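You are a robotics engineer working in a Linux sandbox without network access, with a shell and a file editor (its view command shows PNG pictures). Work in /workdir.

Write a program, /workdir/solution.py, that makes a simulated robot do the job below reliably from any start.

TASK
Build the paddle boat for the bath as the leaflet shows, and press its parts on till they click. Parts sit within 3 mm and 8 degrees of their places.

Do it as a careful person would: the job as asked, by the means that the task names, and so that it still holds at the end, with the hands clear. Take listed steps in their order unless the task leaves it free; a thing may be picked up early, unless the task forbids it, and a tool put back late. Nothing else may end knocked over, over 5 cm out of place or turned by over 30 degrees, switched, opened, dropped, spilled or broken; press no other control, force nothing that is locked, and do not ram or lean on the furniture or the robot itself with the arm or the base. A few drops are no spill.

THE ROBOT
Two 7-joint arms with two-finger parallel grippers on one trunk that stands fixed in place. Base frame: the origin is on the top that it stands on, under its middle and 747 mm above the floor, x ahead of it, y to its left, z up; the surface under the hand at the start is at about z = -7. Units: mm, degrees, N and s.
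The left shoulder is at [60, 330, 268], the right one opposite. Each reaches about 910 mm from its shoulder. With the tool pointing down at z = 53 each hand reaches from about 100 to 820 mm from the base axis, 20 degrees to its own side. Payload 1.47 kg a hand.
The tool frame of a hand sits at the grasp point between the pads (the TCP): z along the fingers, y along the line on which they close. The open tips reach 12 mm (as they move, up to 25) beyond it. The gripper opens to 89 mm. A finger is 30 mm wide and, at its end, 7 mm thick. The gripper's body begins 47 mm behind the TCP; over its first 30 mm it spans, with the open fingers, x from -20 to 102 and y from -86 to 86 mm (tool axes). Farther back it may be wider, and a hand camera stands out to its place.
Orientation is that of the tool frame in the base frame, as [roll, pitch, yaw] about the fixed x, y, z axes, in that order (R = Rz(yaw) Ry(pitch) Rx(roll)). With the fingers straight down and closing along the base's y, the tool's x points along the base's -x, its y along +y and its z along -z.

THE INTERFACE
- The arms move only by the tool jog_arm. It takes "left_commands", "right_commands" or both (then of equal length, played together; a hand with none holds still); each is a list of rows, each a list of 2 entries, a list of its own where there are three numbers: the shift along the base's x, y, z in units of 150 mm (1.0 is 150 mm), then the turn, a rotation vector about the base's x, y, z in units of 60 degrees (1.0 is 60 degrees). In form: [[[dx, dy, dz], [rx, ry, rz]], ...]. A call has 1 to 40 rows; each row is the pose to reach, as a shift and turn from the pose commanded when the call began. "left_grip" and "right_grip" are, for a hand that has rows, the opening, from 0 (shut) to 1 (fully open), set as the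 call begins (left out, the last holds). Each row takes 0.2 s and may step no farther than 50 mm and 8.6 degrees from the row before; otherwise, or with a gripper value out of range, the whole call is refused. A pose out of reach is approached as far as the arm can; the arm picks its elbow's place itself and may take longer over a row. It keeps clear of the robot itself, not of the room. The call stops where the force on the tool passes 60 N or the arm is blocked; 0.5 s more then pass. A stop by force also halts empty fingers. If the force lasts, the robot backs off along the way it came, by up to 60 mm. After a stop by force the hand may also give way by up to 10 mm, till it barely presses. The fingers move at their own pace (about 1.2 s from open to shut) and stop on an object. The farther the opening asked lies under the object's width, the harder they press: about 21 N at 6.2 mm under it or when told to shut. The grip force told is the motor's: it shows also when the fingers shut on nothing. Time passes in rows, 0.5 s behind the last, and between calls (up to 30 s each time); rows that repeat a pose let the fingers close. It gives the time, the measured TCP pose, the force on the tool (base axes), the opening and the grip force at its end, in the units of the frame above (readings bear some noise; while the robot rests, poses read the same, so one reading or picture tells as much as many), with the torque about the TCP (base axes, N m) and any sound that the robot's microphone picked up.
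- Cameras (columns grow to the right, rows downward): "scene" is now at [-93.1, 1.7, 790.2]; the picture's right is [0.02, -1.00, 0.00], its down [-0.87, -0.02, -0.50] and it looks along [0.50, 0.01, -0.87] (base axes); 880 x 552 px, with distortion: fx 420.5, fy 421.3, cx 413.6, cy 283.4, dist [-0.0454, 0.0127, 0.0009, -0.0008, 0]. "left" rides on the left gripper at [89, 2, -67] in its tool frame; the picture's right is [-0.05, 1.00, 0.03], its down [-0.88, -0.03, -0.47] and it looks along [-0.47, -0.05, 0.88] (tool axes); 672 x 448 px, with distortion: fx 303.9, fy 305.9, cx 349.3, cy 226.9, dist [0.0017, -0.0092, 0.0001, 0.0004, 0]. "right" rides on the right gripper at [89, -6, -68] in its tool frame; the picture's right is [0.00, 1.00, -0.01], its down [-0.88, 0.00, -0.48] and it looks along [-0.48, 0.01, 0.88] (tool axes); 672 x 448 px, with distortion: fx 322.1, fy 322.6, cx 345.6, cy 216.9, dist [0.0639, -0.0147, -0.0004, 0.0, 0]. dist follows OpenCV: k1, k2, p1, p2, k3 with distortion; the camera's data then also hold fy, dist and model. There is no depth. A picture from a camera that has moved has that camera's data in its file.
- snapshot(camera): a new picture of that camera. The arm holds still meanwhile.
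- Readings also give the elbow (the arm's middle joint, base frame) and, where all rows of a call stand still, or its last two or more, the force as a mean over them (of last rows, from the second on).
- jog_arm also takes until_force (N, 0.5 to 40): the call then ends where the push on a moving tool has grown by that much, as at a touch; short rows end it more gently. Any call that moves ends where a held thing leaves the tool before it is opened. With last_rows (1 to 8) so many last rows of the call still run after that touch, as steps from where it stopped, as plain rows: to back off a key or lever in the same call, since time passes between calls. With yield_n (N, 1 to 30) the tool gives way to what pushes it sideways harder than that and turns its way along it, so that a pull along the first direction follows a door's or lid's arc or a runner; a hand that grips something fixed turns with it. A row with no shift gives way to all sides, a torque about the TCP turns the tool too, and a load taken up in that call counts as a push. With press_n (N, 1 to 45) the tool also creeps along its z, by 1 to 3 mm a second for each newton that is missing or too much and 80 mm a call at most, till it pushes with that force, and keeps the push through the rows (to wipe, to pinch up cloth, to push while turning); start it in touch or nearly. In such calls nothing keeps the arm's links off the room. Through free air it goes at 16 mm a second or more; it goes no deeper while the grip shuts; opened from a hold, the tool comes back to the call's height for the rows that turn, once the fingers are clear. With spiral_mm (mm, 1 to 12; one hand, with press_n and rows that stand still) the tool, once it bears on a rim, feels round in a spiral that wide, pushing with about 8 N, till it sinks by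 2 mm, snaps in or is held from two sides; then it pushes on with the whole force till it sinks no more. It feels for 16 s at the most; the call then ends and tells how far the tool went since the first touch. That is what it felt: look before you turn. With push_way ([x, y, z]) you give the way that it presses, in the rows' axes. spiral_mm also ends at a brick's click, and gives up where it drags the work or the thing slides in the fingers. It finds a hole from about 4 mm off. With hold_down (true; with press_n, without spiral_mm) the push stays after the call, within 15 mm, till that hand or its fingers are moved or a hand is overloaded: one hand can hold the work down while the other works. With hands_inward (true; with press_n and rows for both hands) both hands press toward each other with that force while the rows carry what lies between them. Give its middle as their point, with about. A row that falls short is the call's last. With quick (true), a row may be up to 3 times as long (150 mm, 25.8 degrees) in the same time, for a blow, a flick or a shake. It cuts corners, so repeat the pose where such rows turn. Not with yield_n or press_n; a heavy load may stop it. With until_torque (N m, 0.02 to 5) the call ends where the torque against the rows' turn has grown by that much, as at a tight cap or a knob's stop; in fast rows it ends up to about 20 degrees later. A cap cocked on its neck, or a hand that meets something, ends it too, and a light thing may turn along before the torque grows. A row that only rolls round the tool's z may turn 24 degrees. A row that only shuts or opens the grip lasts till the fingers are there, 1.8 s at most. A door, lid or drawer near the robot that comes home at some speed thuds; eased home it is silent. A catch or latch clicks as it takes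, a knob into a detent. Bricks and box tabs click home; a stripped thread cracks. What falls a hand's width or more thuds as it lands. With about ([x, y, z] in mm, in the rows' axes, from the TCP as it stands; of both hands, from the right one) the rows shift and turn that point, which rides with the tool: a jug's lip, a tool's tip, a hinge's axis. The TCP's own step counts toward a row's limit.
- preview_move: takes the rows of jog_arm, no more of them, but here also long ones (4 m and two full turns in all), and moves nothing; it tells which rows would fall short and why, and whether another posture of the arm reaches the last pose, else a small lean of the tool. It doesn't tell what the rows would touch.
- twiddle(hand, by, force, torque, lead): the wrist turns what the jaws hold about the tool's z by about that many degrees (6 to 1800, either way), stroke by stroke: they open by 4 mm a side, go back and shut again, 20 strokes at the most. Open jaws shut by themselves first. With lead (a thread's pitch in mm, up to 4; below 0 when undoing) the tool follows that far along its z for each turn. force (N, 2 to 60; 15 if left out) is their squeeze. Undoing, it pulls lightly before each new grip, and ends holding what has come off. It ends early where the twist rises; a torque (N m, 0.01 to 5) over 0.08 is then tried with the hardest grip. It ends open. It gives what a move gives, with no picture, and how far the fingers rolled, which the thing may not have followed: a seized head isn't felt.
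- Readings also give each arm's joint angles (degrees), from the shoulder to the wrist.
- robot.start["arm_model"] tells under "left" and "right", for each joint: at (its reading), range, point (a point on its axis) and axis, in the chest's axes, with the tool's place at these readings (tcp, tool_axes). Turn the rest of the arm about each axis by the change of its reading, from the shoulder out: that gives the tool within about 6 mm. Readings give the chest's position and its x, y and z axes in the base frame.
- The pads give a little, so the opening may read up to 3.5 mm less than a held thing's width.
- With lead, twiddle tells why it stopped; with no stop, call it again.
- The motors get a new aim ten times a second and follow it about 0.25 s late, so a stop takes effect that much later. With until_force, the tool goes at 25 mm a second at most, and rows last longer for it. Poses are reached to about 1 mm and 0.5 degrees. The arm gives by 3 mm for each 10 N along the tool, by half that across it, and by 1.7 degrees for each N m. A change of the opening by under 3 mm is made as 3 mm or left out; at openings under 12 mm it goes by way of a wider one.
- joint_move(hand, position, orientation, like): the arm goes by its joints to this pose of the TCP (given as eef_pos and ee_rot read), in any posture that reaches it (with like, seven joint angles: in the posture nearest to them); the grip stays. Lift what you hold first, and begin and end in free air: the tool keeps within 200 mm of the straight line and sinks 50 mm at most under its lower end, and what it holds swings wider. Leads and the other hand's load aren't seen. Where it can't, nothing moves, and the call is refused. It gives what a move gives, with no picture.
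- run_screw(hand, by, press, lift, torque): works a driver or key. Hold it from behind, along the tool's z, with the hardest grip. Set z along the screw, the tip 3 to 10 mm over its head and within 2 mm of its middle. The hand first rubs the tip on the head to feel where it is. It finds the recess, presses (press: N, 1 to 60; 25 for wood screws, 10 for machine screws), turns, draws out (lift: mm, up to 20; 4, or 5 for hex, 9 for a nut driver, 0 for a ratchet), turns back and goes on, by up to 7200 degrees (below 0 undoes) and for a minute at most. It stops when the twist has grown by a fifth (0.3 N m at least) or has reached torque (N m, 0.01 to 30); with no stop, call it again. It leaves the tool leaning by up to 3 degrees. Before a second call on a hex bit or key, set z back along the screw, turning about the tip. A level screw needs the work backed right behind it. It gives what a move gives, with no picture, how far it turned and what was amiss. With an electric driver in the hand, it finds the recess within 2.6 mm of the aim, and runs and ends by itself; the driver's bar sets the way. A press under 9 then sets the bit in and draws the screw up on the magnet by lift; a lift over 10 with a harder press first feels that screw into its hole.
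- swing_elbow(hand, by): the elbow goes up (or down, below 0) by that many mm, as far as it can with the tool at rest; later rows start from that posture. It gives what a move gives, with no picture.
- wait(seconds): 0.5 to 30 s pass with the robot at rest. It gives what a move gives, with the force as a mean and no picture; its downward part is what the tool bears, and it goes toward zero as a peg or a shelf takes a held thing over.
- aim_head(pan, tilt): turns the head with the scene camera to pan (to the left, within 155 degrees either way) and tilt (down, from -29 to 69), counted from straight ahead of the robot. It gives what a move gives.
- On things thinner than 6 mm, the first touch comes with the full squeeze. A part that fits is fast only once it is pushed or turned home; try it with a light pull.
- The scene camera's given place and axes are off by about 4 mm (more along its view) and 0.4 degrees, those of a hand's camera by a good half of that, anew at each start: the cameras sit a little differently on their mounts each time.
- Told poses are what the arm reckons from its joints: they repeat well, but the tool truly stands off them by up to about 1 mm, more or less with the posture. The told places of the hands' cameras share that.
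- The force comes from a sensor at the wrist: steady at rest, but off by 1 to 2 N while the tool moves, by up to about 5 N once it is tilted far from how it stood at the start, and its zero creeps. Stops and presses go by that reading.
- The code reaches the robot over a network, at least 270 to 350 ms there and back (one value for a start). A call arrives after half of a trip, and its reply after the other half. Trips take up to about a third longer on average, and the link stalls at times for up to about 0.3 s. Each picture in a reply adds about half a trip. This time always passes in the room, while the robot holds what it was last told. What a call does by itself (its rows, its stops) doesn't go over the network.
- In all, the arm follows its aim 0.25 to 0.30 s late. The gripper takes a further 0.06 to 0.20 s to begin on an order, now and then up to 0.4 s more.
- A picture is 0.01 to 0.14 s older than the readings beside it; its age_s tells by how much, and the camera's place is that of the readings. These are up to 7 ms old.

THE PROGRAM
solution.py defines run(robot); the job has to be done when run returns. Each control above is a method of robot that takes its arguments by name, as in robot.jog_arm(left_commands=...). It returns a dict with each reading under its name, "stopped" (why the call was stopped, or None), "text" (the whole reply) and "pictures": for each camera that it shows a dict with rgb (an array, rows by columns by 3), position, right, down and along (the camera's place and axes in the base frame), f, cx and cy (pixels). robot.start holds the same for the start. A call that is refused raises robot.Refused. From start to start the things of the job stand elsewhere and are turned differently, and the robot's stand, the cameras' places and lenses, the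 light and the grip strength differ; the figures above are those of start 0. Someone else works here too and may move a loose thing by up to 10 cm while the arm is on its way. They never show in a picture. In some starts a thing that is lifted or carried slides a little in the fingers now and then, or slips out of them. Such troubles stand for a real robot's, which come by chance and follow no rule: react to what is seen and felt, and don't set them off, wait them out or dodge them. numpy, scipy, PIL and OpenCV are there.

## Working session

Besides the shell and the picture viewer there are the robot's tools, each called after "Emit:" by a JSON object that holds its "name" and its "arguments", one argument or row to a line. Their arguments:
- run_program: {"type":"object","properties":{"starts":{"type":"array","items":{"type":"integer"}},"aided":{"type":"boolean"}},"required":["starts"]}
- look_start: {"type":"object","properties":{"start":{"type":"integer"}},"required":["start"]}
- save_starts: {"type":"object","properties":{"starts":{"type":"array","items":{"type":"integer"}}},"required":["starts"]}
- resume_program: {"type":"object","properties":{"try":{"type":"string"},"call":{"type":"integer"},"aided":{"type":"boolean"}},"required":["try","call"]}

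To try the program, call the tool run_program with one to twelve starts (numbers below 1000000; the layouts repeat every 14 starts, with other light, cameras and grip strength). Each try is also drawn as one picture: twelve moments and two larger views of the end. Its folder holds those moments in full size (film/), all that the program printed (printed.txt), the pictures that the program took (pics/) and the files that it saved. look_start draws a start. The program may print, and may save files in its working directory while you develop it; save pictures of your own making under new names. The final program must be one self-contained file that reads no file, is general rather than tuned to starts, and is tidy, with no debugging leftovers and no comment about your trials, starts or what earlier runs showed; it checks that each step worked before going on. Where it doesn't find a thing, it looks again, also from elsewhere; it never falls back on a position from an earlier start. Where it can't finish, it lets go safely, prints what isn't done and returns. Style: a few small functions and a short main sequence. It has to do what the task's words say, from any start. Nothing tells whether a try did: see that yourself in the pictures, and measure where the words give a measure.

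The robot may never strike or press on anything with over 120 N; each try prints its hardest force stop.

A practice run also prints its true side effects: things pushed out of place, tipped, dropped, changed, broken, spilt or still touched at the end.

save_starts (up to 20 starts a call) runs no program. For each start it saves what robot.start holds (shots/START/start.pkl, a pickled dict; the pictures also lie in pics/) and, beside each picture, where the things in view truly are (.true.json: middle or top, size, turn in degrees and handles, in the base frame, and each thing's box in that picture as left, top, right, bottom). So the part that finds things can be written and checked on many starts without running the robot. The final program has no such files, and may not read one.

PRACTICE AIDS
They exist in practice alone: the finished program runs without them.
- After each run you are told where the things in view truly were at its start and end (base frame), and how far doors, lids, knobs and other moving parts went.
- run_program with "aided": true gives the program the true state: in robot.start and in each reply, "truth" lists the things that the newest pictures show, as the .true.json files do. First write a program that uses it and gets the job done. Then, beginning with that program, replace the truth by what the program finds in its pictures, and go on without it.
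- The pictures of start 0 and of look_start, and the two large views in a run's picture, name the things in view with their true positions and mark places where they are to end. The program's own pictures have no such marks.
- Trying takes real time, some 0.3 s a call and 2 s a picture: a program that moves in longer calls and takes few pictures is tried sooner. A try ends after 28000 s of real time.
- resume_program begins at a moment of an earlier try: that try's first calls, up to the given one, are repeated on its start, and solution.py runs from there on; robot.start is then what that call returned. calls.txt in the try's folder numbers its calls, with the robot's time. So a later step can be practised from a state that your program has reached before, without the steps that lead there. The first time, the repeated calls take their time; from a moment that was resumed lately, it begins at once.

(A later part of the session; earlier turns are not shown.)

```bash
cd /workdir && cat src/a_*.py src/b_*.py src/c_*.py
```

```text
"""Builds the paddle boat: finds each part by its shape, stands it up if need be, and presses it on.

Lengths are in mm. A pose is a 4x4 matrix. A part's origin is under its middle, with z up as it is
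fitted and x toward the bow.
"""
import copy
import functools
import itertools
from collections import namedtuple
from contextlib import contextmanager, nullcontext, suppress

import cv2
import numpy as np
from scipy import ndimage
from scipy.optimize import least_squares
from scipy.sparse.csgraph import dijkstra
from scipy.spatial import ConvexHull, cKDTree
from scipy.spatial.distance import cdist
from scipy.spatial.transform import Rotation

HANDS = ("left", "right")
UP = np.array([0.0, 0.0, 1.0])
inverse, norm = np.linalg.inv, np.linalg.norm


class Failed(Exception):
    """A step did not work."""


# ---------------------------------------------------------------- poses

def unit(v):
    v = np.asarray(v, float)
    return v / np.maximum(norm(v, axis=-1, keepdims=True), 1e-9)


def pose(place=(0, 0, 0), turn=(0, 0, 0)):
    """The pose at a place, turned by a rotation vector in degrees."""
    out = np.eye(4)
    out[:3, :3] = cv2.Rodrigues(np.radians(np.asarray(turn, float)))[0]
    out[:3, 3] = place
    return out


def yawed(angle):
    return pose(turn=(0, 0, angle))


def apply(at, points):
    return np.asarray(points, float) @ at[:3, :3].T + at[:3, 3]


def between(a, b):
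    """The shift and the turn that lead from pose a to pose b."""
    turn = Rotation.from_matrix(b[:3, :3] @ a[:3, :3].T).as_rotvec(degrees=True)
    return b[:3, 3] - a[:3, 3], turn


def apart(a, b):
    return tuple(norm(v) for v in between(a, b))


def lean(at):
    """Degrees between a pose's z and the vertical."""
    return np.degrees(np.arccos(np.clip(at[..., 2, 2], -1, 1)))


def levelled(at):
    return pose(at[:3, 3]) @ yawed(np.degrees(np.arctan2(at[1, 0], at[0, 0])))


def grid(*axes):
    return np.stack(np.meshgrid(*axes, indexing="ij"), -1).reshape(-1, len(axes)).astype(float)


def draw_by_weight(weights, count):
    """So many indices, spread evenly by weight."""
    return np.searchsorted(np.cumsum(weights), (np.arange(count) + 0.5) / count * np.sum(weights))


# ---------------------------------------------------------------- shapes

BLUE, RED, ORANGE, YELLOW, GREEN, WHITE, GREY, BLACK, BOARD, ANY = range(10)


def loft(core, out, profile, colour):
    """A solid as a stack of rings; each step of the profile is (offset, z) or (offset, z, colour).

    A profile that ends where it began is a hoop; any other gets flat ends.
    """
    rings = [np.c_[core + out * step[0], np.full(len(out), step[1])] for step in profile]
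    colours = [step[2] if len(step) > 2 else colour for step in profile]
    if profile[0] == profile[-1]:
        return np.array(rings), colours[1:]
    ends = [np.broadcast_to(ring.mean(0), ring.shape) for ring in (rings[0], rings[-1])]
    return np.array([ends[0], *rings, ends[1]]), colours + colours[-1:]


def circle(degrees):
    return np.c_[np.cos(np.radians(degrees)), np.sin(np.radians(degrees))]


def lathe(profile, colour, x=0, y=0):
    return loft(np.array([x, y]), circle(np.arange(0, 360, 12)), profile, colour)


def block(length, width, profile, colour, corner=1.0, x=0, y=0):
    signs = np.repeat([[1, 1], [-1, 1], [-1, -1], [1, -1]], 3, 0)
    out = circle(np.add.outer([0, 90, 180, 270], [0, 45, 90]).ravel())
    core = signs * [length / 2 - corner, width / 2 - corner] + out * corner + [x, y]
    return loft(core, signs, profile, colour)


def peg(size, low, high, chamfer=1.0):
    return [(size, low), (size, high - chamfer), (size - chamfer, high)]


def socket(size, depth):
    return [(size, depth, ANY), (size, 0, ANY)]


def arc(radius, z, across, up, degrees):
    return [(round(radius + across * c, 3), round(z + up * s, 3)) for c, s in circle(degrees)]


def moved(solid, place=(0, 0, 0), turn=(0, 0, 0)):
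    return apply(pose(place, turn), solid[0]), solid[1]


class Shape:
    """The faces of some solids, with points spread over their edges and their skin."""

    def __init__(self, solids, scale=1.0):
        faces, edges = zip(*(self.mesh(rings * scale, colours) for rings, colours in solids))
        self.faces, self.normals, colours = (np.concatenate(v) for v in zip(*faces))
        start, run, sides, marked = (np.concatenate(v) for v in zip(*edges))
        corners = self.faces.reshape(-1, 3)
        self.middle = (corners.min(0) + corners.max(0)) / 2
        self.radius = norm(corners - self.middle, axis=1).max()
        self.corners = np.unique(corners.round(2), axis=0)
        length = norm(run, axis=1)
        count = np.ceil(length / np.clip(self.radius / 20, 1, 2.5)).astype(int)
        i = np.repeat(np.arange(len(count)), count)
        share = (np.arange(len(i)) - (np.cumsum(count) - count)[i] + 0.5) / count[i]
        self.edge, self.edge_run = start[i] + run[i] * share[:, None], unit(run[i])
        self.edge_sides, self.edge_marked, self.edge_length = sides[i], marked[i], length[i] / count[i]
        self.edge_sharp = (sides[i, 0] * sides[i, 1]).sum(1) < 0.75
        self.spread_skin(colours)
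        self.planes = ConvexHull(self.corners).equations

    def holds(self, points, margin=0):
        """Which points lie within the shape's convex hull."""
        return (points @ self.planes[:, :3].T + self.planes[:, 3]).max(1) < margin

    @staticmethod
    def mesh(rings, colours):
        ahead = np.roll(rings, -1, 1)
        normals = unit(np.cross(ahead[1:] - rings[:-1], rings[1:] - ahead[:-1]))
        tint = np.repeat(np.array(colours)[:, None], rings.shape[1], 1)
        faces = np.concatenate([np.stack([rings[:-1], ahead[:-1], ahead[1:]], 2),
                                np.stack([rings[:-1], ahead[1:], rings[1:]], 2)]).reshape(-1, 3, 3)
        real = norm(np.cross(faces[:, 1] - faces[:, 0], faces[:, 2] - faces[:, 0]), axis=1) > 1e-3
        own = np.r_[normals, normals].reshape(-1, 3)
        neighbour = np.r_[np.roll(normals, 1, 0), np.roll(normals, 1, 1)].reshape(-1, 3)
        start = np.r_[rings[:-1], rings[:-1]].reshape(-1, 3)
        run = np.r_[ahead[:-1], rings[1:]].reshape(-1, 3) - start
        marked = np.r_[tint != np.roll(tint, 1, 0), np.zeros(tint.shape, bool)].ravel()
        return ((faces[real], own[real], np.r_[tint, tint].ravel()[real]),
                (start, run, np.stack([own, neighbour], 1), marked))

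    def spread_skin(self, colours):
        sides = self.faces[:, 1:] - self.faces[:, :1]
        area = np.cumsum(norm(np.cross(sides[:, 0], sides[:, 1]), axis=1) / 2)
        i = np.searchsorted(area, np.arange(0, area[-1], 0.5))
        mix = np.random.default_rng(0).dirichlet([1, 1, 1], len(i))
        self.dust = np.einsum("nk,nkj->nj", mix, self.faces[i])
        some = slice(None, None, min(len(i) // 300, 50))
        self.skin, self.skin_normals, self.skin_colours = self.dust[some], self.normals[i[some]], colours[i[some]]


# ---------------------------------------------------------------- the kit, at its nominal size

def hull_solids():
    half = [(-75.2, 40), (60, 40), (95, 30), (118, 14.2)]
    deck = np.array([(x, -y) for x, y in half] + [(126.2, 0)] + half[::-1])
    sides = [(-7.6, 0, RED), (0, 18, RED), (0, 35.2), (-0.5, 36)]
    hatch = [(0, z) for z in (36, 40.4, 41.2, 41.2, 39.7, 18)]
    rings, colours = loft(deck, (deck - [4, 0]) / [79, 40], sides + hatch, BLUE)
    limits = np.array([(39, 22.7), (39, 22.7), (38.2, 21.9), (26.3, 14.3)] + [(24.8, 12.8)] * 3)[:, None]
    rings[5:, :, :2] = np.clip(rings[5:, :, :2], -limits, limits)
    studs = [lathe(peg(4.4, 36, 44), BLUE, x, y) for x, y in ((-61.4, 22.1), (-61.4, -22.1), (66.1, 0), (103.3, 0))]
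    arms = [block(54.3, 10.7, peg(0, 18.8, 29.9, 0.6), BLUE, 0.7, -99.15, y) for y in (-33.6, 33.6)]
    prongs = [block(5.3, 9, peg(0, 29.9, 46), BLUE, 1, x, y) for x in (-119.9, -105.3) for y in (-33.6, 33.6)]
    return [(rings, colours), *studs, *arms, *prongs]


def wheel_solids():
    rims = [lathe([(22, a), (27.8, a), (27.8, a + 2.6), (22, a + 2.6), (22, a)], YELLOW) for a in (-22, 19.4)]
    paddles = [moved(block(53.2, 2.6, [(0, -20.4), (0, 20.4)], YELLOW, 0.2), turn=(0, 0, a)) for a in (0, 60, 120)]
    return [moved(s, (0, 0, 27.8), (90, 0, 0)) for s in (*rims, *paddles, lathe([(4.1, -39), (4.1, 39)], WHITE))]


def porthole(radius, x, z, width):
    return moved(lathe([(radius, -width / 2 - 0.1), (radius, width / 2 + 0.1)], ANY), (x, 0, z), (90, 0, 0))


def pennant():
    corners = np.array([(-6, 4.3), (-6, 22.6), (-30.5, 13.9)])
    return moved(loft(corners, 0 * corners, [(0, -0.4), (0, 0.4)], GREEN), turn=(90, 0, 0))


BEAK = lathe(arc(0, 28.9, 5.4, 2.2, np.arange(-75, 76, 30)), ORANGE, 9.7)
SOLIDS = {
    "hull": hull_solids(),
    "cabin": [block(86, 53, socket(-3.5, 14) + peg(0, 0, 32), WHITE, 5), lathe(peg(6.9, 32, 40), WHITE, -21),
              block(26, 30, peg(0, 32, 39), WHITE, 2, 22), *(porthole(5, x, 18.6, 53) for x in (-27, -9, 9, 27))],
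    "wheel": wheel_solids(),
    "wheelhouse": [block(34, 38, socket(-3.5, 7) + peg(0, 0, 26), GREEN, 3.6),
                   block(26, 30, peg(0, 26, 32), GREEN, 2), porthole(7.2, 0, 15.5, 38)],
    "roof": [block(40, 46, socket(-6.5, 7) + [(0, 0), (0, 12), (-2.5, 14)], RED, 3)],
    "ballast": [block(48.6, 24.7, [(-1, 0)] + peg(0, 1, 31), GREY, 1.8)],
    "ring": [lathe(arc(17.2, 5.9, 4.5, 5.9, np.arange(0, 361, 20)), ORANGE)],
    "duck": [lathe(socket(4.8, 9) + [(12.5, 0), (12.5, 19), (11, 22.4)], YELLOW),
             lathe(arc(0, 30.9, 10.6, 10.6, np.arange(-60, 61, 20)), YELLOW), lathe(peg(7.5, 38.4, 44), BLUE),
             BEAK, *(lathe(arc(0, 33.9, 1.4, 1.4, np.arange(-75, 76, 30)), BLACK, 8.6, y) for y in (-5.1, 5.1))],
    "stack": [lathe(socket(7.4, 8) + peg(12.1, 0, 40, 0.7) + peg(7.1, 40, 47), YELLOW)],
    "mast": [lathe(socket(5, 9) + peg(10.5, 0, 15.6) + [(6.1, 15.6), (6.1, 69.3)] + peg(4.1, 69.3, 80), WHITE)],
    "vent": [lathe(socket(5.5, 9) + [(8.6, 0), (8.6, 23.6)], WHITE),
             lathe([(11.3, 23.6), (11.3, 28.2), (9.9, 31.2), (4.2, 34)], ORANGE)],
    "crown": [lathe(socket(7.5, 8) + [(14.4, 0), (14.4, 14.3), (10.1, 15), (1, 15, GREY)], BLACK)],
    "flag": [lathe(socket(4.8, 9) + peg(7.9, 0, 24, 0.7), GREEN), pennant()],
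    "clip": [block(27, 16, socket(-3, 8) + peg(0, 0, 15, 0.7), RED, 1.5)],
}


def faces(way, width, half, low, high, aside=0, cost=0):
    """A hold on two sides, with the jaws closing at some angle about z, or at any if that is None."""
    points = grid(np.linspace(-half, half, 9), np.linspace(low, high, 9))
    return Hold(way, pose((0, aside, 0)), width, points, cost)


def ends(length, radius):
    """A hold on the top and the bottom."""
    return Hold(0, pose(UP * length / 2, (90, 0, 0)), length, radius * circle(np.arange(0, 360, 10)))


# A hold: its angle about z, a frame along whose y the jaws close, the width between them, the points
# (x, z) that a pad can touch, and a cost if it is a makeshift.
Hold = namedtuple("Hold", "way frame width points cost", defaults=[0])
# A kind of part: the degrees about z after which it looks the same (0: round), each (tilt, roll) in
# which it usually rests, those that it takes only after a fall, and its holds.
Kind = namedtuple("Kind", "turn rests rare holds")
UPRIGHT, TIPPED = [(0, 0)], [(180, 0), (90, 0), (90, 90)]
KINDS = {
    "hull": Kind(360, UPRIGHT, [], [faces(90, 27.2, 8, 22, 35, aside) for aside in (-26.4, 26.4)]),
    "cabin": Kind(360, UPRIGHT, TIPPED + [(90, 180), (90, 270)], [faces(90, 53, 14, 8, 31)]),
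    "wheel": Kind(180, [(tilt, 0) for tilt in (-15, 0, 15, 30)], [(54, 90)],
                  [Hold(90, pose(), 44, 26.5 * circle(np.arange(0, 360, 10)) + [0, 27.8])]),
    "wheelhouse": Kind(180, UPRIGHT, TIPPED, [faces(0, 34, 14, 3, 25), faces(90, 38, 13, 3, 25)]),
    "roof": Kind(180, UPRIGHT, TIPPED, [faces(0, 40, 14, 1, 12), faces(90, 46, 14, 1, 12)]),
    "ballast": Kind(180, UPRIGHT, TIPPED[1:], [faces(90, 24.6, 14, 14, 30), faces(0, 48.7, 10, 14, 30)]),
    "ring": Kind(0, UPRIGHT, [], [faces(None, 42.5, 0, 4, 8)]),
    "duck": Kind(360, [(98, roll) for roll in range(0, 360, 45)] + UPRIGHT, [],
                 [faces(None, 24.8, 0, 1, 19), faces(None, 28.4, 0, 1, 19, cost=20), ends(44, 6)]),
    "stack": Kind(0, [(90, 0)] + UPRIGHT, [], [faces(None, 24, 0, 14, 39), ends(47, 6)]),
    "mast": Kind(0, [(94.7, 0)] + UPRIGHT, [],
                 [faces(None, 12.2, 0, 22, 42), faces(None, 12.2, 0, 42, 62), faces(None, 21, 0, 1, 14)]),
    "vent": Kind(0, [(83.5, 0)] + UPRIGHT, [], [faces(None, 22.8, 0, 23.6, 28.2), ends(34, 4)]),
    "crown": Kind(0, UPRIGHT, TIPPED[:2], [faces(None, 28.8, 0, 1, 14)]),
    "flag": Kind(360, [(90, 90), (90, 270)] + UPRIGHT, TIPPED[:1],
                 [faces(90, 15.8, 0, 2, 23), faces(0, 38.2, 0, 13.9, 13.9, -11.3), ends(24, 7)]),
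    "clip": Kind(180, UPRIGHT, TIPPED, [faces(0, 27, 6.5, 1, 14), faces(90, 16, 12, 1, 14)]),
}

# The leaflet's steps in their order: the part, its place on the hull, over how many mm it slides on,
# and, if it has no catch to click, how high over its place it is let go.
Step = namedtuple("Step", "name place travel drop", defaults=[0])
STEPS = [
    Step("ballast", (0, 0, 18), 23, 4),
    Step("cabin", (0, 0, 36), 13),
    Step("wheel", (-112.6, 0, 6.2), 16, 1),
    Step("clip", (-112.6, 33.6, 40), 6),
    Step("clip", (-112.6, -33.6, 40), 6),
    Step("vent", (-61.4, 22.1, 36), 8),
    Step("vent", (-61.4, -22.1, 36), 8),
    Step("stack", (-21, 0, 68), 8),
    Step("wheelhouse", (22, 0, 68), 7),
    Step("ring", (-21, 0, 68), 47, 3),
    Step("crown", (-21, 0, 108), 7),
    Step("roof", (22, 0, 94), 6),
    Step("duck", (66.1, 0, 36), 8),
    Step("mast", (103.3, 0, 36), 8),
    Step("flag", (103.3, 0, 105.3), 11),
]
FOREDECK = np.array([84.7, 0, 36])
BOARD_SIZE = np.array([670, 330, 7])
LEAFLET = Shape([moved(block(420, 297, [(0, -2), (0, 0)], ANY, y=148.5), turn=(60, 0, 0))])
```

```bash
cd /workdir && cat src/d_*.py src/e_*.py
```

```text
# ---------------------------------------------------------------- pictures and edge fitting

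class View:
    """An undistorted picture with its camera's pose and the things that may hide others in it."""

    def __init__(self, picture):
        self.matrix = np.array([[picture["f"], 0, picture["cx"]],
                                [0, picture.get("fy", picture["f"]), picture["cy"]], [0, 0, 1.0]])
        self.size = np.array(picture["rgb"].shape[1::-1])
        maps = cv2.initUndistortRectifyMap(self.matrix, np.array(picture.get("dist", [0.0] * 5), float),
                                           None, self.matrix, tuple(self.size), cv2.CV_32F)
        self.rgb = cv2.remap(np.ascontiguousarray(picture["rgb"]), *maps, cv2.INTER_CUBIC,
                             borderMode=cv2.BORDER_REPLICATE)
        self.lab = cv2.GaussianBlur(cv2.cvtColor(np.float32(self.rgb) / 255, cv2.COLOR_RGB2Lab), (0, 0), 0.6)
        self.camera = pose(picture["position"])
        axes = np.c_[picture["right"], picture["down"], picture["along"]]
        self.camera[:3, :3] = Rotation.from_matrix(axes).as_matrix()
        self.open, self.robot = np.ones(self.rgb.shape[:2], bool), []
        self.colours = self.odd = self.edges = self.hand = self.tool = None

    @property
    def eye(self):
        return self.camera[:3, 3]

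    def project(self, points):
        """Pixels and depths."""
        local = (points - self.eye) @ self.camera[:3, :3] @ self.matrix.T
        depth = np.maximum(local[..., 2], 1.0)
        return local[..., :2] / depth[..., None], depth

    def read(self, image, pixels, *layer):
        at = np.clip(np.rint(pixels), 0, self.size - 1).astype(int)
        return image[(*layer, at[..., 1], at[..., 0])]

    def cover(self, bodies):
        """Leaves out the parts of the picture that some convex bodies hide."""
        self.open = np.ones(self.rgb.shape[:2], bool)
        for pixels, depth in map(self.project, bodies):
            if depth.min() > 10:
                cv2.fillConvexPoly(self.open.view(np.uint8), cv2.convexHull(np.int32(pixels)), 0)

    def shows(self, pixels):
        return ((pixels > 4) & (pixels < self.size - 5)).all(-1) & self.read(self.open, pixels)


def hidden(eye, points, things):
    """Which points lie behind one of the (shape, pose) pairs."""
    out = np.zeros(len(points), bool)
    for shape, at in things:
        origin = apply(inverse(at), eye)
        rays = apply(inverse(at), points) - origin
        near = norm(np.cross(unit(rays), shape.middle - origin), axis=1) < shape.radius
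        rays = np.float32(rays[near] - 1.5 * unit(rays[near]))
        faces = shape.faces - origin
        offset = (faces[:, 0] * shape.normals).sum(1)
        front = offset < -1e-6
        behind = rays @ np.float32(shape.normals[front] / offset[front, None]).T > 1
        for k in range(3):
            behind &= rays @ np.float32(unit(np.cross(faces[front, k], faces[front, k - 1]))).T > 0
        out[near] |= behind.any(1)
    return out


def outline(view, shape, at, others=(), most=4000, silhouette=False):
    """The edge points of a shape that show in a view, their normals in the picture, and their weights."""
    facing = np.einsum("nkj,nj->nk", shape.edge_sides, unit(apply(inverse(at), view.eye) - shape.edge))
    rim = facing[:, 0] * facing[:, 1] < 0
    i = np.flatnonzero(rim | ((facing.min(1) > 0.15) & (shape.edge_sharp | shape.edge_marked)))
    stride = 1 + len(i) // most
    i = i[::stride]
    bulge = unit(shape.edge_sides[i].sum(1))
    seen = view.shows(view.project(apply(at, shape.edge[i]))[0])
    probes = apply(at, shape.edge[i] + 0.2 * bulge)[seen]
    seen[seen] = ~hidden(view.eye, probes + silhouette * (probes - view.eye), [(shape, at), *others])
    i, bulge = i[seen], bulge[seen]
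    pixels = view.project(apply(at, shape.edge[i]))[0]
    run = view.project(apply(at, shape.edge[i] + shape.edge_run[i]))[0] - pixels
    outward = view.project(apply(at, shape.edge[i] + bulge))[0] - pixels
    across = run[:, ::-1] * [1, -1]
    normals = unit(np.where((rim & ~shape.edge_sharp)[i, None], outward, across))
    normals *= np.where((normals * outward).sum(1) < 0, -1, 1)[:, None]
    weights = stride * shape.edge_length[i] * np.abs((across * normals).sum(1))
    return shape.edge[i], normals, weights * np.where((rim | shape.edge_marked)[i], 1, 0.2)


def find_edges(view, pixels, normals, span):
    """For each pixel, how far along its normal the likeliest edge lies, and how clear it is (0 to 1)."""
    steps = np.arange(-span - 1, span + 1.01, 0.5)
    line = pixels[:, None] + steps[:, None] * normals[:, None]
    along = (normals[:, ::-1] * [1, -1])[:, None]
    strips = [cv2.remap(view.lab, np.float32(line + k * along), None, cv2.INTER_CUBIC,
                        borderMode=cv2.BORDER_REPLICATE) for k in (-1, 0, 1)]
    mean = sum(strips) / 3
    slope = norm(mean[:, 2:] - mean[:, :-2], axis=2)
    sideways = norm(strips[2] - strips[0], axis=2)[:, 2:-2] / 2
    before, here, after = slope[:, :-2], slope[:, 1:-1], slope[:, 2:]
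    clear = here ** 2 / (here ** 2 + 9) * ((here >= before) & (here > after) & (sideways < 0.6 * here))
    best = np.arange(len(line)), (clear * here ** 0.3 * np.exp(-(steps[2:-2] / span) ** 2)).argmax(1)
    bend = np.minimum(before[best] + after[best] - 2 * here[best], -1e-6)
    return steps[2:-2][best[1]] + np.clip((before[best] - after[best]) / bend / 4, -0.25, 0.25), clear[best]


def fit(views, shape, at, doubt, others=(), spans=(6, 4, 2.5, 2), frame=None, focus=None, silhouette=False):
    """Moves a shape till its edges lie on those of the views; gives its pose and the share that agree.

    doubt: how far it may be off, as shift (3), turn (3) and size (in percent) in the given frame.
    focus: a point of the shape around which the edges count most.
    """
    frame = pose(apply(at, shape.middle)) if frame is None else frame
    local, free = inverse(frame) @ at, np.flatnonzero(doubt)
    basis = np.eye(7)[free] * np.array(doubt, float)[free, None]

    def placed(x):
        v = x @ basis
        return frame @ pose(v[:3], v[3:6]) @ np.diag([1 + v[6] / 100] * 3 + [1]) @ local

    def misses(x):
        now = placed(x)
        return np.concatenate([(v.project(apply(now, p))[0] * n).sum(1) - aim for v, p, n, aim in pairs])

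    x = np.zeros(len(free))
    for span in spans:
        pairs, weights, clarity = [], [], []
        for view in views:
            points, normals, weight = outline(view, shape, placed(x), others, silhouette=silhouette)
            if len(points) > 8:
                pixels = view.project(apply(placed(x), points))[0]
                offset, clear = find_edges(view, pixels, normals, span)
                pairs.append((view, points, normals, (pixels * normals).sum(1) + offset))
                weights.append(weight if focus is None else weight / (1 + ((points - focus) ** 2).sum(1) / 900))
                clarity.append(clear)
        if not pairs:
            return at, 0.0
        weights, clarity = np.concatenate(weights), np.concatenate(clarity)
        for _ in range(4):
            miss = misses(x)
            slopes = np.array([(misses(x + d) - miss) / 1e-3 for d in np.eye(len(x)) * 1e-3])
            trust = 0.3 * weights * clarity / (1 + (miss / (0.35 * span)) ** 2) ** 2
            x = x - np.linalg.solve((slopes * trust) @ slopes.T + np.eye(len(x)), (slopes * trust) @ miss + x)
    return placed(x), np.average(clarity * np.exp(-misses(x) ** 2 / 1.5), weights=weights + 1e-9)


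# ---------------------------------------------------------------- finding things

BOARD_TINT = np.array([0.92, 1.0, 0.95])
MAP_X, MAP_Y = np.arange(-40, 1080, 4), np.arange(-900, 900, 4)


def within(value, low, high, soft):
    return np.clip(np.minimum(value - low, high - value) / soft + 0.5, 0, 1)


def board_tint(views, middle):
    """The board's colour in one camera: the least red of the dull colours round a point on it."""
    points = middle + grid(range(-200, 201, 8), range(-200, 201, 8), [0])
    seen = [(view, view.project(points)[0]) for view in views]
    rgb = np.concatenate([view.read(cv2.blur(view.rgb, (5, 5)), at[view.shows(at)]) for view, at in seen]) + 1.0
    rgb = rgb[(rgb.min(1) > 0.65 * rgb.max(1)) & (rgb.min(1) > 45) & (rgb.max(1) < 245)]
    if len(rgb) < 300:
        return BOARD_TINT
    rgb = rgb[np.argsort(rgb[:, 0] / rgb[:, 1:].mean(1))[len(rgb) // 10:len(rgb) // 2]]
    return np.median(rgb / rgb[:, 1:2], axis=0)


def classify(view, tint):
    """Gives a view its maps of the kit's colours and of edges in eight directions."""
    rgb = np.float32((cv2.GaussianBlur(view.rgb, (0, 0), 0.8) + 1.0) / tint)
    hue, sat, value = cv2.split(cv2.cvtColor(rgb * np.float32(BOARD_TINT), cv2.COLOR_RGB2HSV))
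    hue = (hue + 60) % 360 - 60
    board = within(np.ptp(np.log(cv2.blur(rgb, (5, 5))), axis=2), -1, 0.1, 0.04) * (value > 35) * view.open
    value /= np.median(value[board > 0.5]) if board.mean() > 0.05 else 0.7 * np.median(value)
    warm = (hue > 10) & (hue < 55) & (sat > 0.15)
    vivid = within(sat, 0.35, 2, 0.15)
    if warm.mean() > 0.08:
        vivid *= within(np.hypot((hue - np.median(hue[warm])) / 7, (sat - np.median(sat[warm])) / 0.13), 1, 99, 0.6)
    pale = within(sat, -1, 0.17, 0.08)
    view.colours = np.uint8(255 * np.array([
        within(hue, 197, 245, 10) * within(sat, 0.2, 2, 0.1), within(hue, -30, 19, 8) * within(sat, 0.3, 2, 0.15),
        within(hue, 11, 38, 6) * vivid, within(hue, 37, 68, 6) * vivid,
        within(hue, 80, 140, 10) * within(sat, 0.22, 2, 0.1), pale * within(value, 1.2, 9, 0.3),
        pale * np.maximum(within(value, 1.12, 1.9, 0.2), 0.7 - 0.3 * board),
        within(value, -1, 0.55, 0.3) * within(sat * value, -1, 0.12, 0.08), board * within(value, 0.4, 1.5, 0.2)]))
    ground = cv2.resize(cv2.medianBlur(view.rgb[::4, ::4].copy(), 31), tuple(view.size))
    contrast = ((view.lab - cv2.cvtColor(np.float32(ground) / 255, cv2.COLOR_RGB2Lab)) ** 2) @ [1, 3, 3]
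    view.odd = np.float16(contrast / (contrast + 400))
    across, down = (cv2.Sobel(view.lab, -1, *order, scale=1 / 8) for order in ((1, 0), (0, 1)))
    slopes = np.array([((np.float32(c) * across + np.float32(s) * down) ** 2).sum(2)
                       for c, s in circle(np.arange(8) * 22.5)])
    edges = np.uint8(255 * slopes / (slopes + 4 * np.roll(slopes, 4, 0) + 12))
    view.edges = np.array([cv2.dilate(layer, np.ones((3, 3))) for layer in edges])


def plan_view(views, images, z):
    """The mean of one image for each view, as seen from straight above the level z."""
    points, total, weight = grid(MAP_X, MAP_Y, [z]), 0, 1e-3
    for view, image in zip(views, images):
        pixels = view.project(points)[0]
        trust = view.shows(pixels) * (300 / norm(points - view.eye, axis=1)) ** 3
        total, weight = total + trust * view.read(image, pixels) / 255, weight + trust
    return (total / weight).reshape(len(MAP_X), -1)


def blobs(views, shape, z):
    """Places where a patch of a shape's colours stands out, and how clearly."""
    colours = np.flatnonzero(np.bincount(shape.skin_colours)[:BOARD] > 0.08 * len(shape.skin))
    size = shape.radius / 4
    shown = plan_view(views, [view.colours[colours].max(0) * (view.odd if size < 20 else 1) for view in views], z)
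    shown = ndimage.grey_closing(np.sqrt(shown), 6)
    peaks = ndimage.gaussian_filter(shown, size / 3) - ndimage.gaussian_filter(shown, size)
    i, j = np.nonzero((peaks == ndimage.maximum_filter(peaks, int(min(size, 7)) * 2 + 1)) & (peaks > 0.04))
    return np.c_[MAP_X[i], MAP_Y[j], np.full(len(i), z)], peaks[i, j]


def colour_share(view, shape, at, offsets, others=()):
    """For some offsets in the picture, how much of a shape's visible skin has its colour."""
    points = apply(at, shape.skin)
    facing = (shape.skin_normals @ at[:3, :3].T * unit(view.eye - points)).sum(1)
    rarity = np.bincount(shape.skin_colours)[shape.skin_colours] ** -0.5
    i = draw_by_weight(facing * (facing > 0.3) * (shape.skin_colours != ANY) * rarity, 48)
    i = i[view.shows(view.project(points[i])[0]) & ~hidden(view.eye, points[i], [(shape, at), *others])]
    hits = view.read(view.colours, view.project(points[i])[0] + offsets[:, None], shape.skin_colours[i])
    return (hits.sum(1) / 255 + 0.5) / (len(i) + 1)


def edge_share(view, shape, at, offsets):
    """For some offsets in the picture, how much of a shape's outline lies near like edges."""
    points, normals, weights = outline(view, shape, at, most=90)
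    way = np.rint(np.arctan2(normals[:, 1], normals[:, 0]) * 8 / np.pi).astype(int) % 8
    hits = view.read(view.edges, view.project(apply(at, points))[0] + offsets[:, None], way)
    return hits @ weights / (255 * weights.sum() + 1)


def resting(shape, turned, place):
    """The pose in which a shape, turned so, rests with its middle over a place."""
    corners, middle = apply(turned, shape.corners), apply(turned, shape.middle)
    return pose(place - np.array([*middle[:2], corners[:, 2].min()])) @ turned


def guesses(views, part, rests, place, levels):
    """The likeliest few poses of a part that rests near a place, on one of some levels."""
    shape, found = part.shape, []
    steps = np.linspace(-1, 1, 17) * (8 + 0.45 * shape.radius)
    shifts = grid(steps, steps, np.subtract(levels, levels[0]))
    for tilt, roll in rests:
        turn = 360 if tilt % 180 and (roll or part.name != "wheel") else part.kind.turn
        for yaw in np.arange(0, turn or 1, np.clip(450 // shape.radius, 5, 15)):
            at = resting(shape, yawed(yaw) @ pose(turn=(0, tilt, 0)) @ yawed(roll), [*place[:2], levels[0]])
            middle, score = apply(at, shape.middle), 0
            for view in views:
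                offsets = view.project(middle + shifts)[0] - view.project(middle)[0]
                score += edge_share(view, shape, at, offsets) * (0.3 + colour_share(view, shape, at, offsets))
            found.append((score.max(), pose(shifts[score.argmax()]) @ at))
    found.sort(key=lambda pair: -pair[0])
    distinct = []
    for score, at in found:
        if score > 0.8 * found[0][0] and len(distinct) < 4 and all(apart(at, other)[1] > 25 for other in distinct):
            distinct.append(at)
    return distinct


Match = namedtuple("Match", "share at")


def refine(views, shape, at, others, doubt=(4, 4, 2, 6, 6, 8, 0), **options):
    """Fits a shape and tells how well its edges and colours agree."""
    at, share = fit(views, shape, at, doubt, others, **options)
    lengths = [outline(view, shape, at, others)[2].sum() + 1e-6 for view in views]
    colours = [colour_share(view, shape, at, np.zeros((1, 2)), others)[0] for view in views]
    share *= np.interp(np.average(colours, weights=lengths), [0.1, 0.5, 1], [0, 0.9, 1])
    return Match(share, at)


def best_views(views, point, radius, others, count=3):
    """The nearest views that show most of a disc round a point."""
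    probes = point + 0.7 * radius * unit(grid([-1, 0, 1], [-1, 0, 1], [0]))
    shown = [np.mean(view.shows(view.project(probes)[0]) & ~hidden(view.eye, probes, others)) for view in views]
    worth = [share ** 2 / norm(view.eye - point) for view, share in zip(views, shown)]
    return [views[i] for i in np.argsort(worth)[::-1] if shown[i] > 0.4][:count]
```

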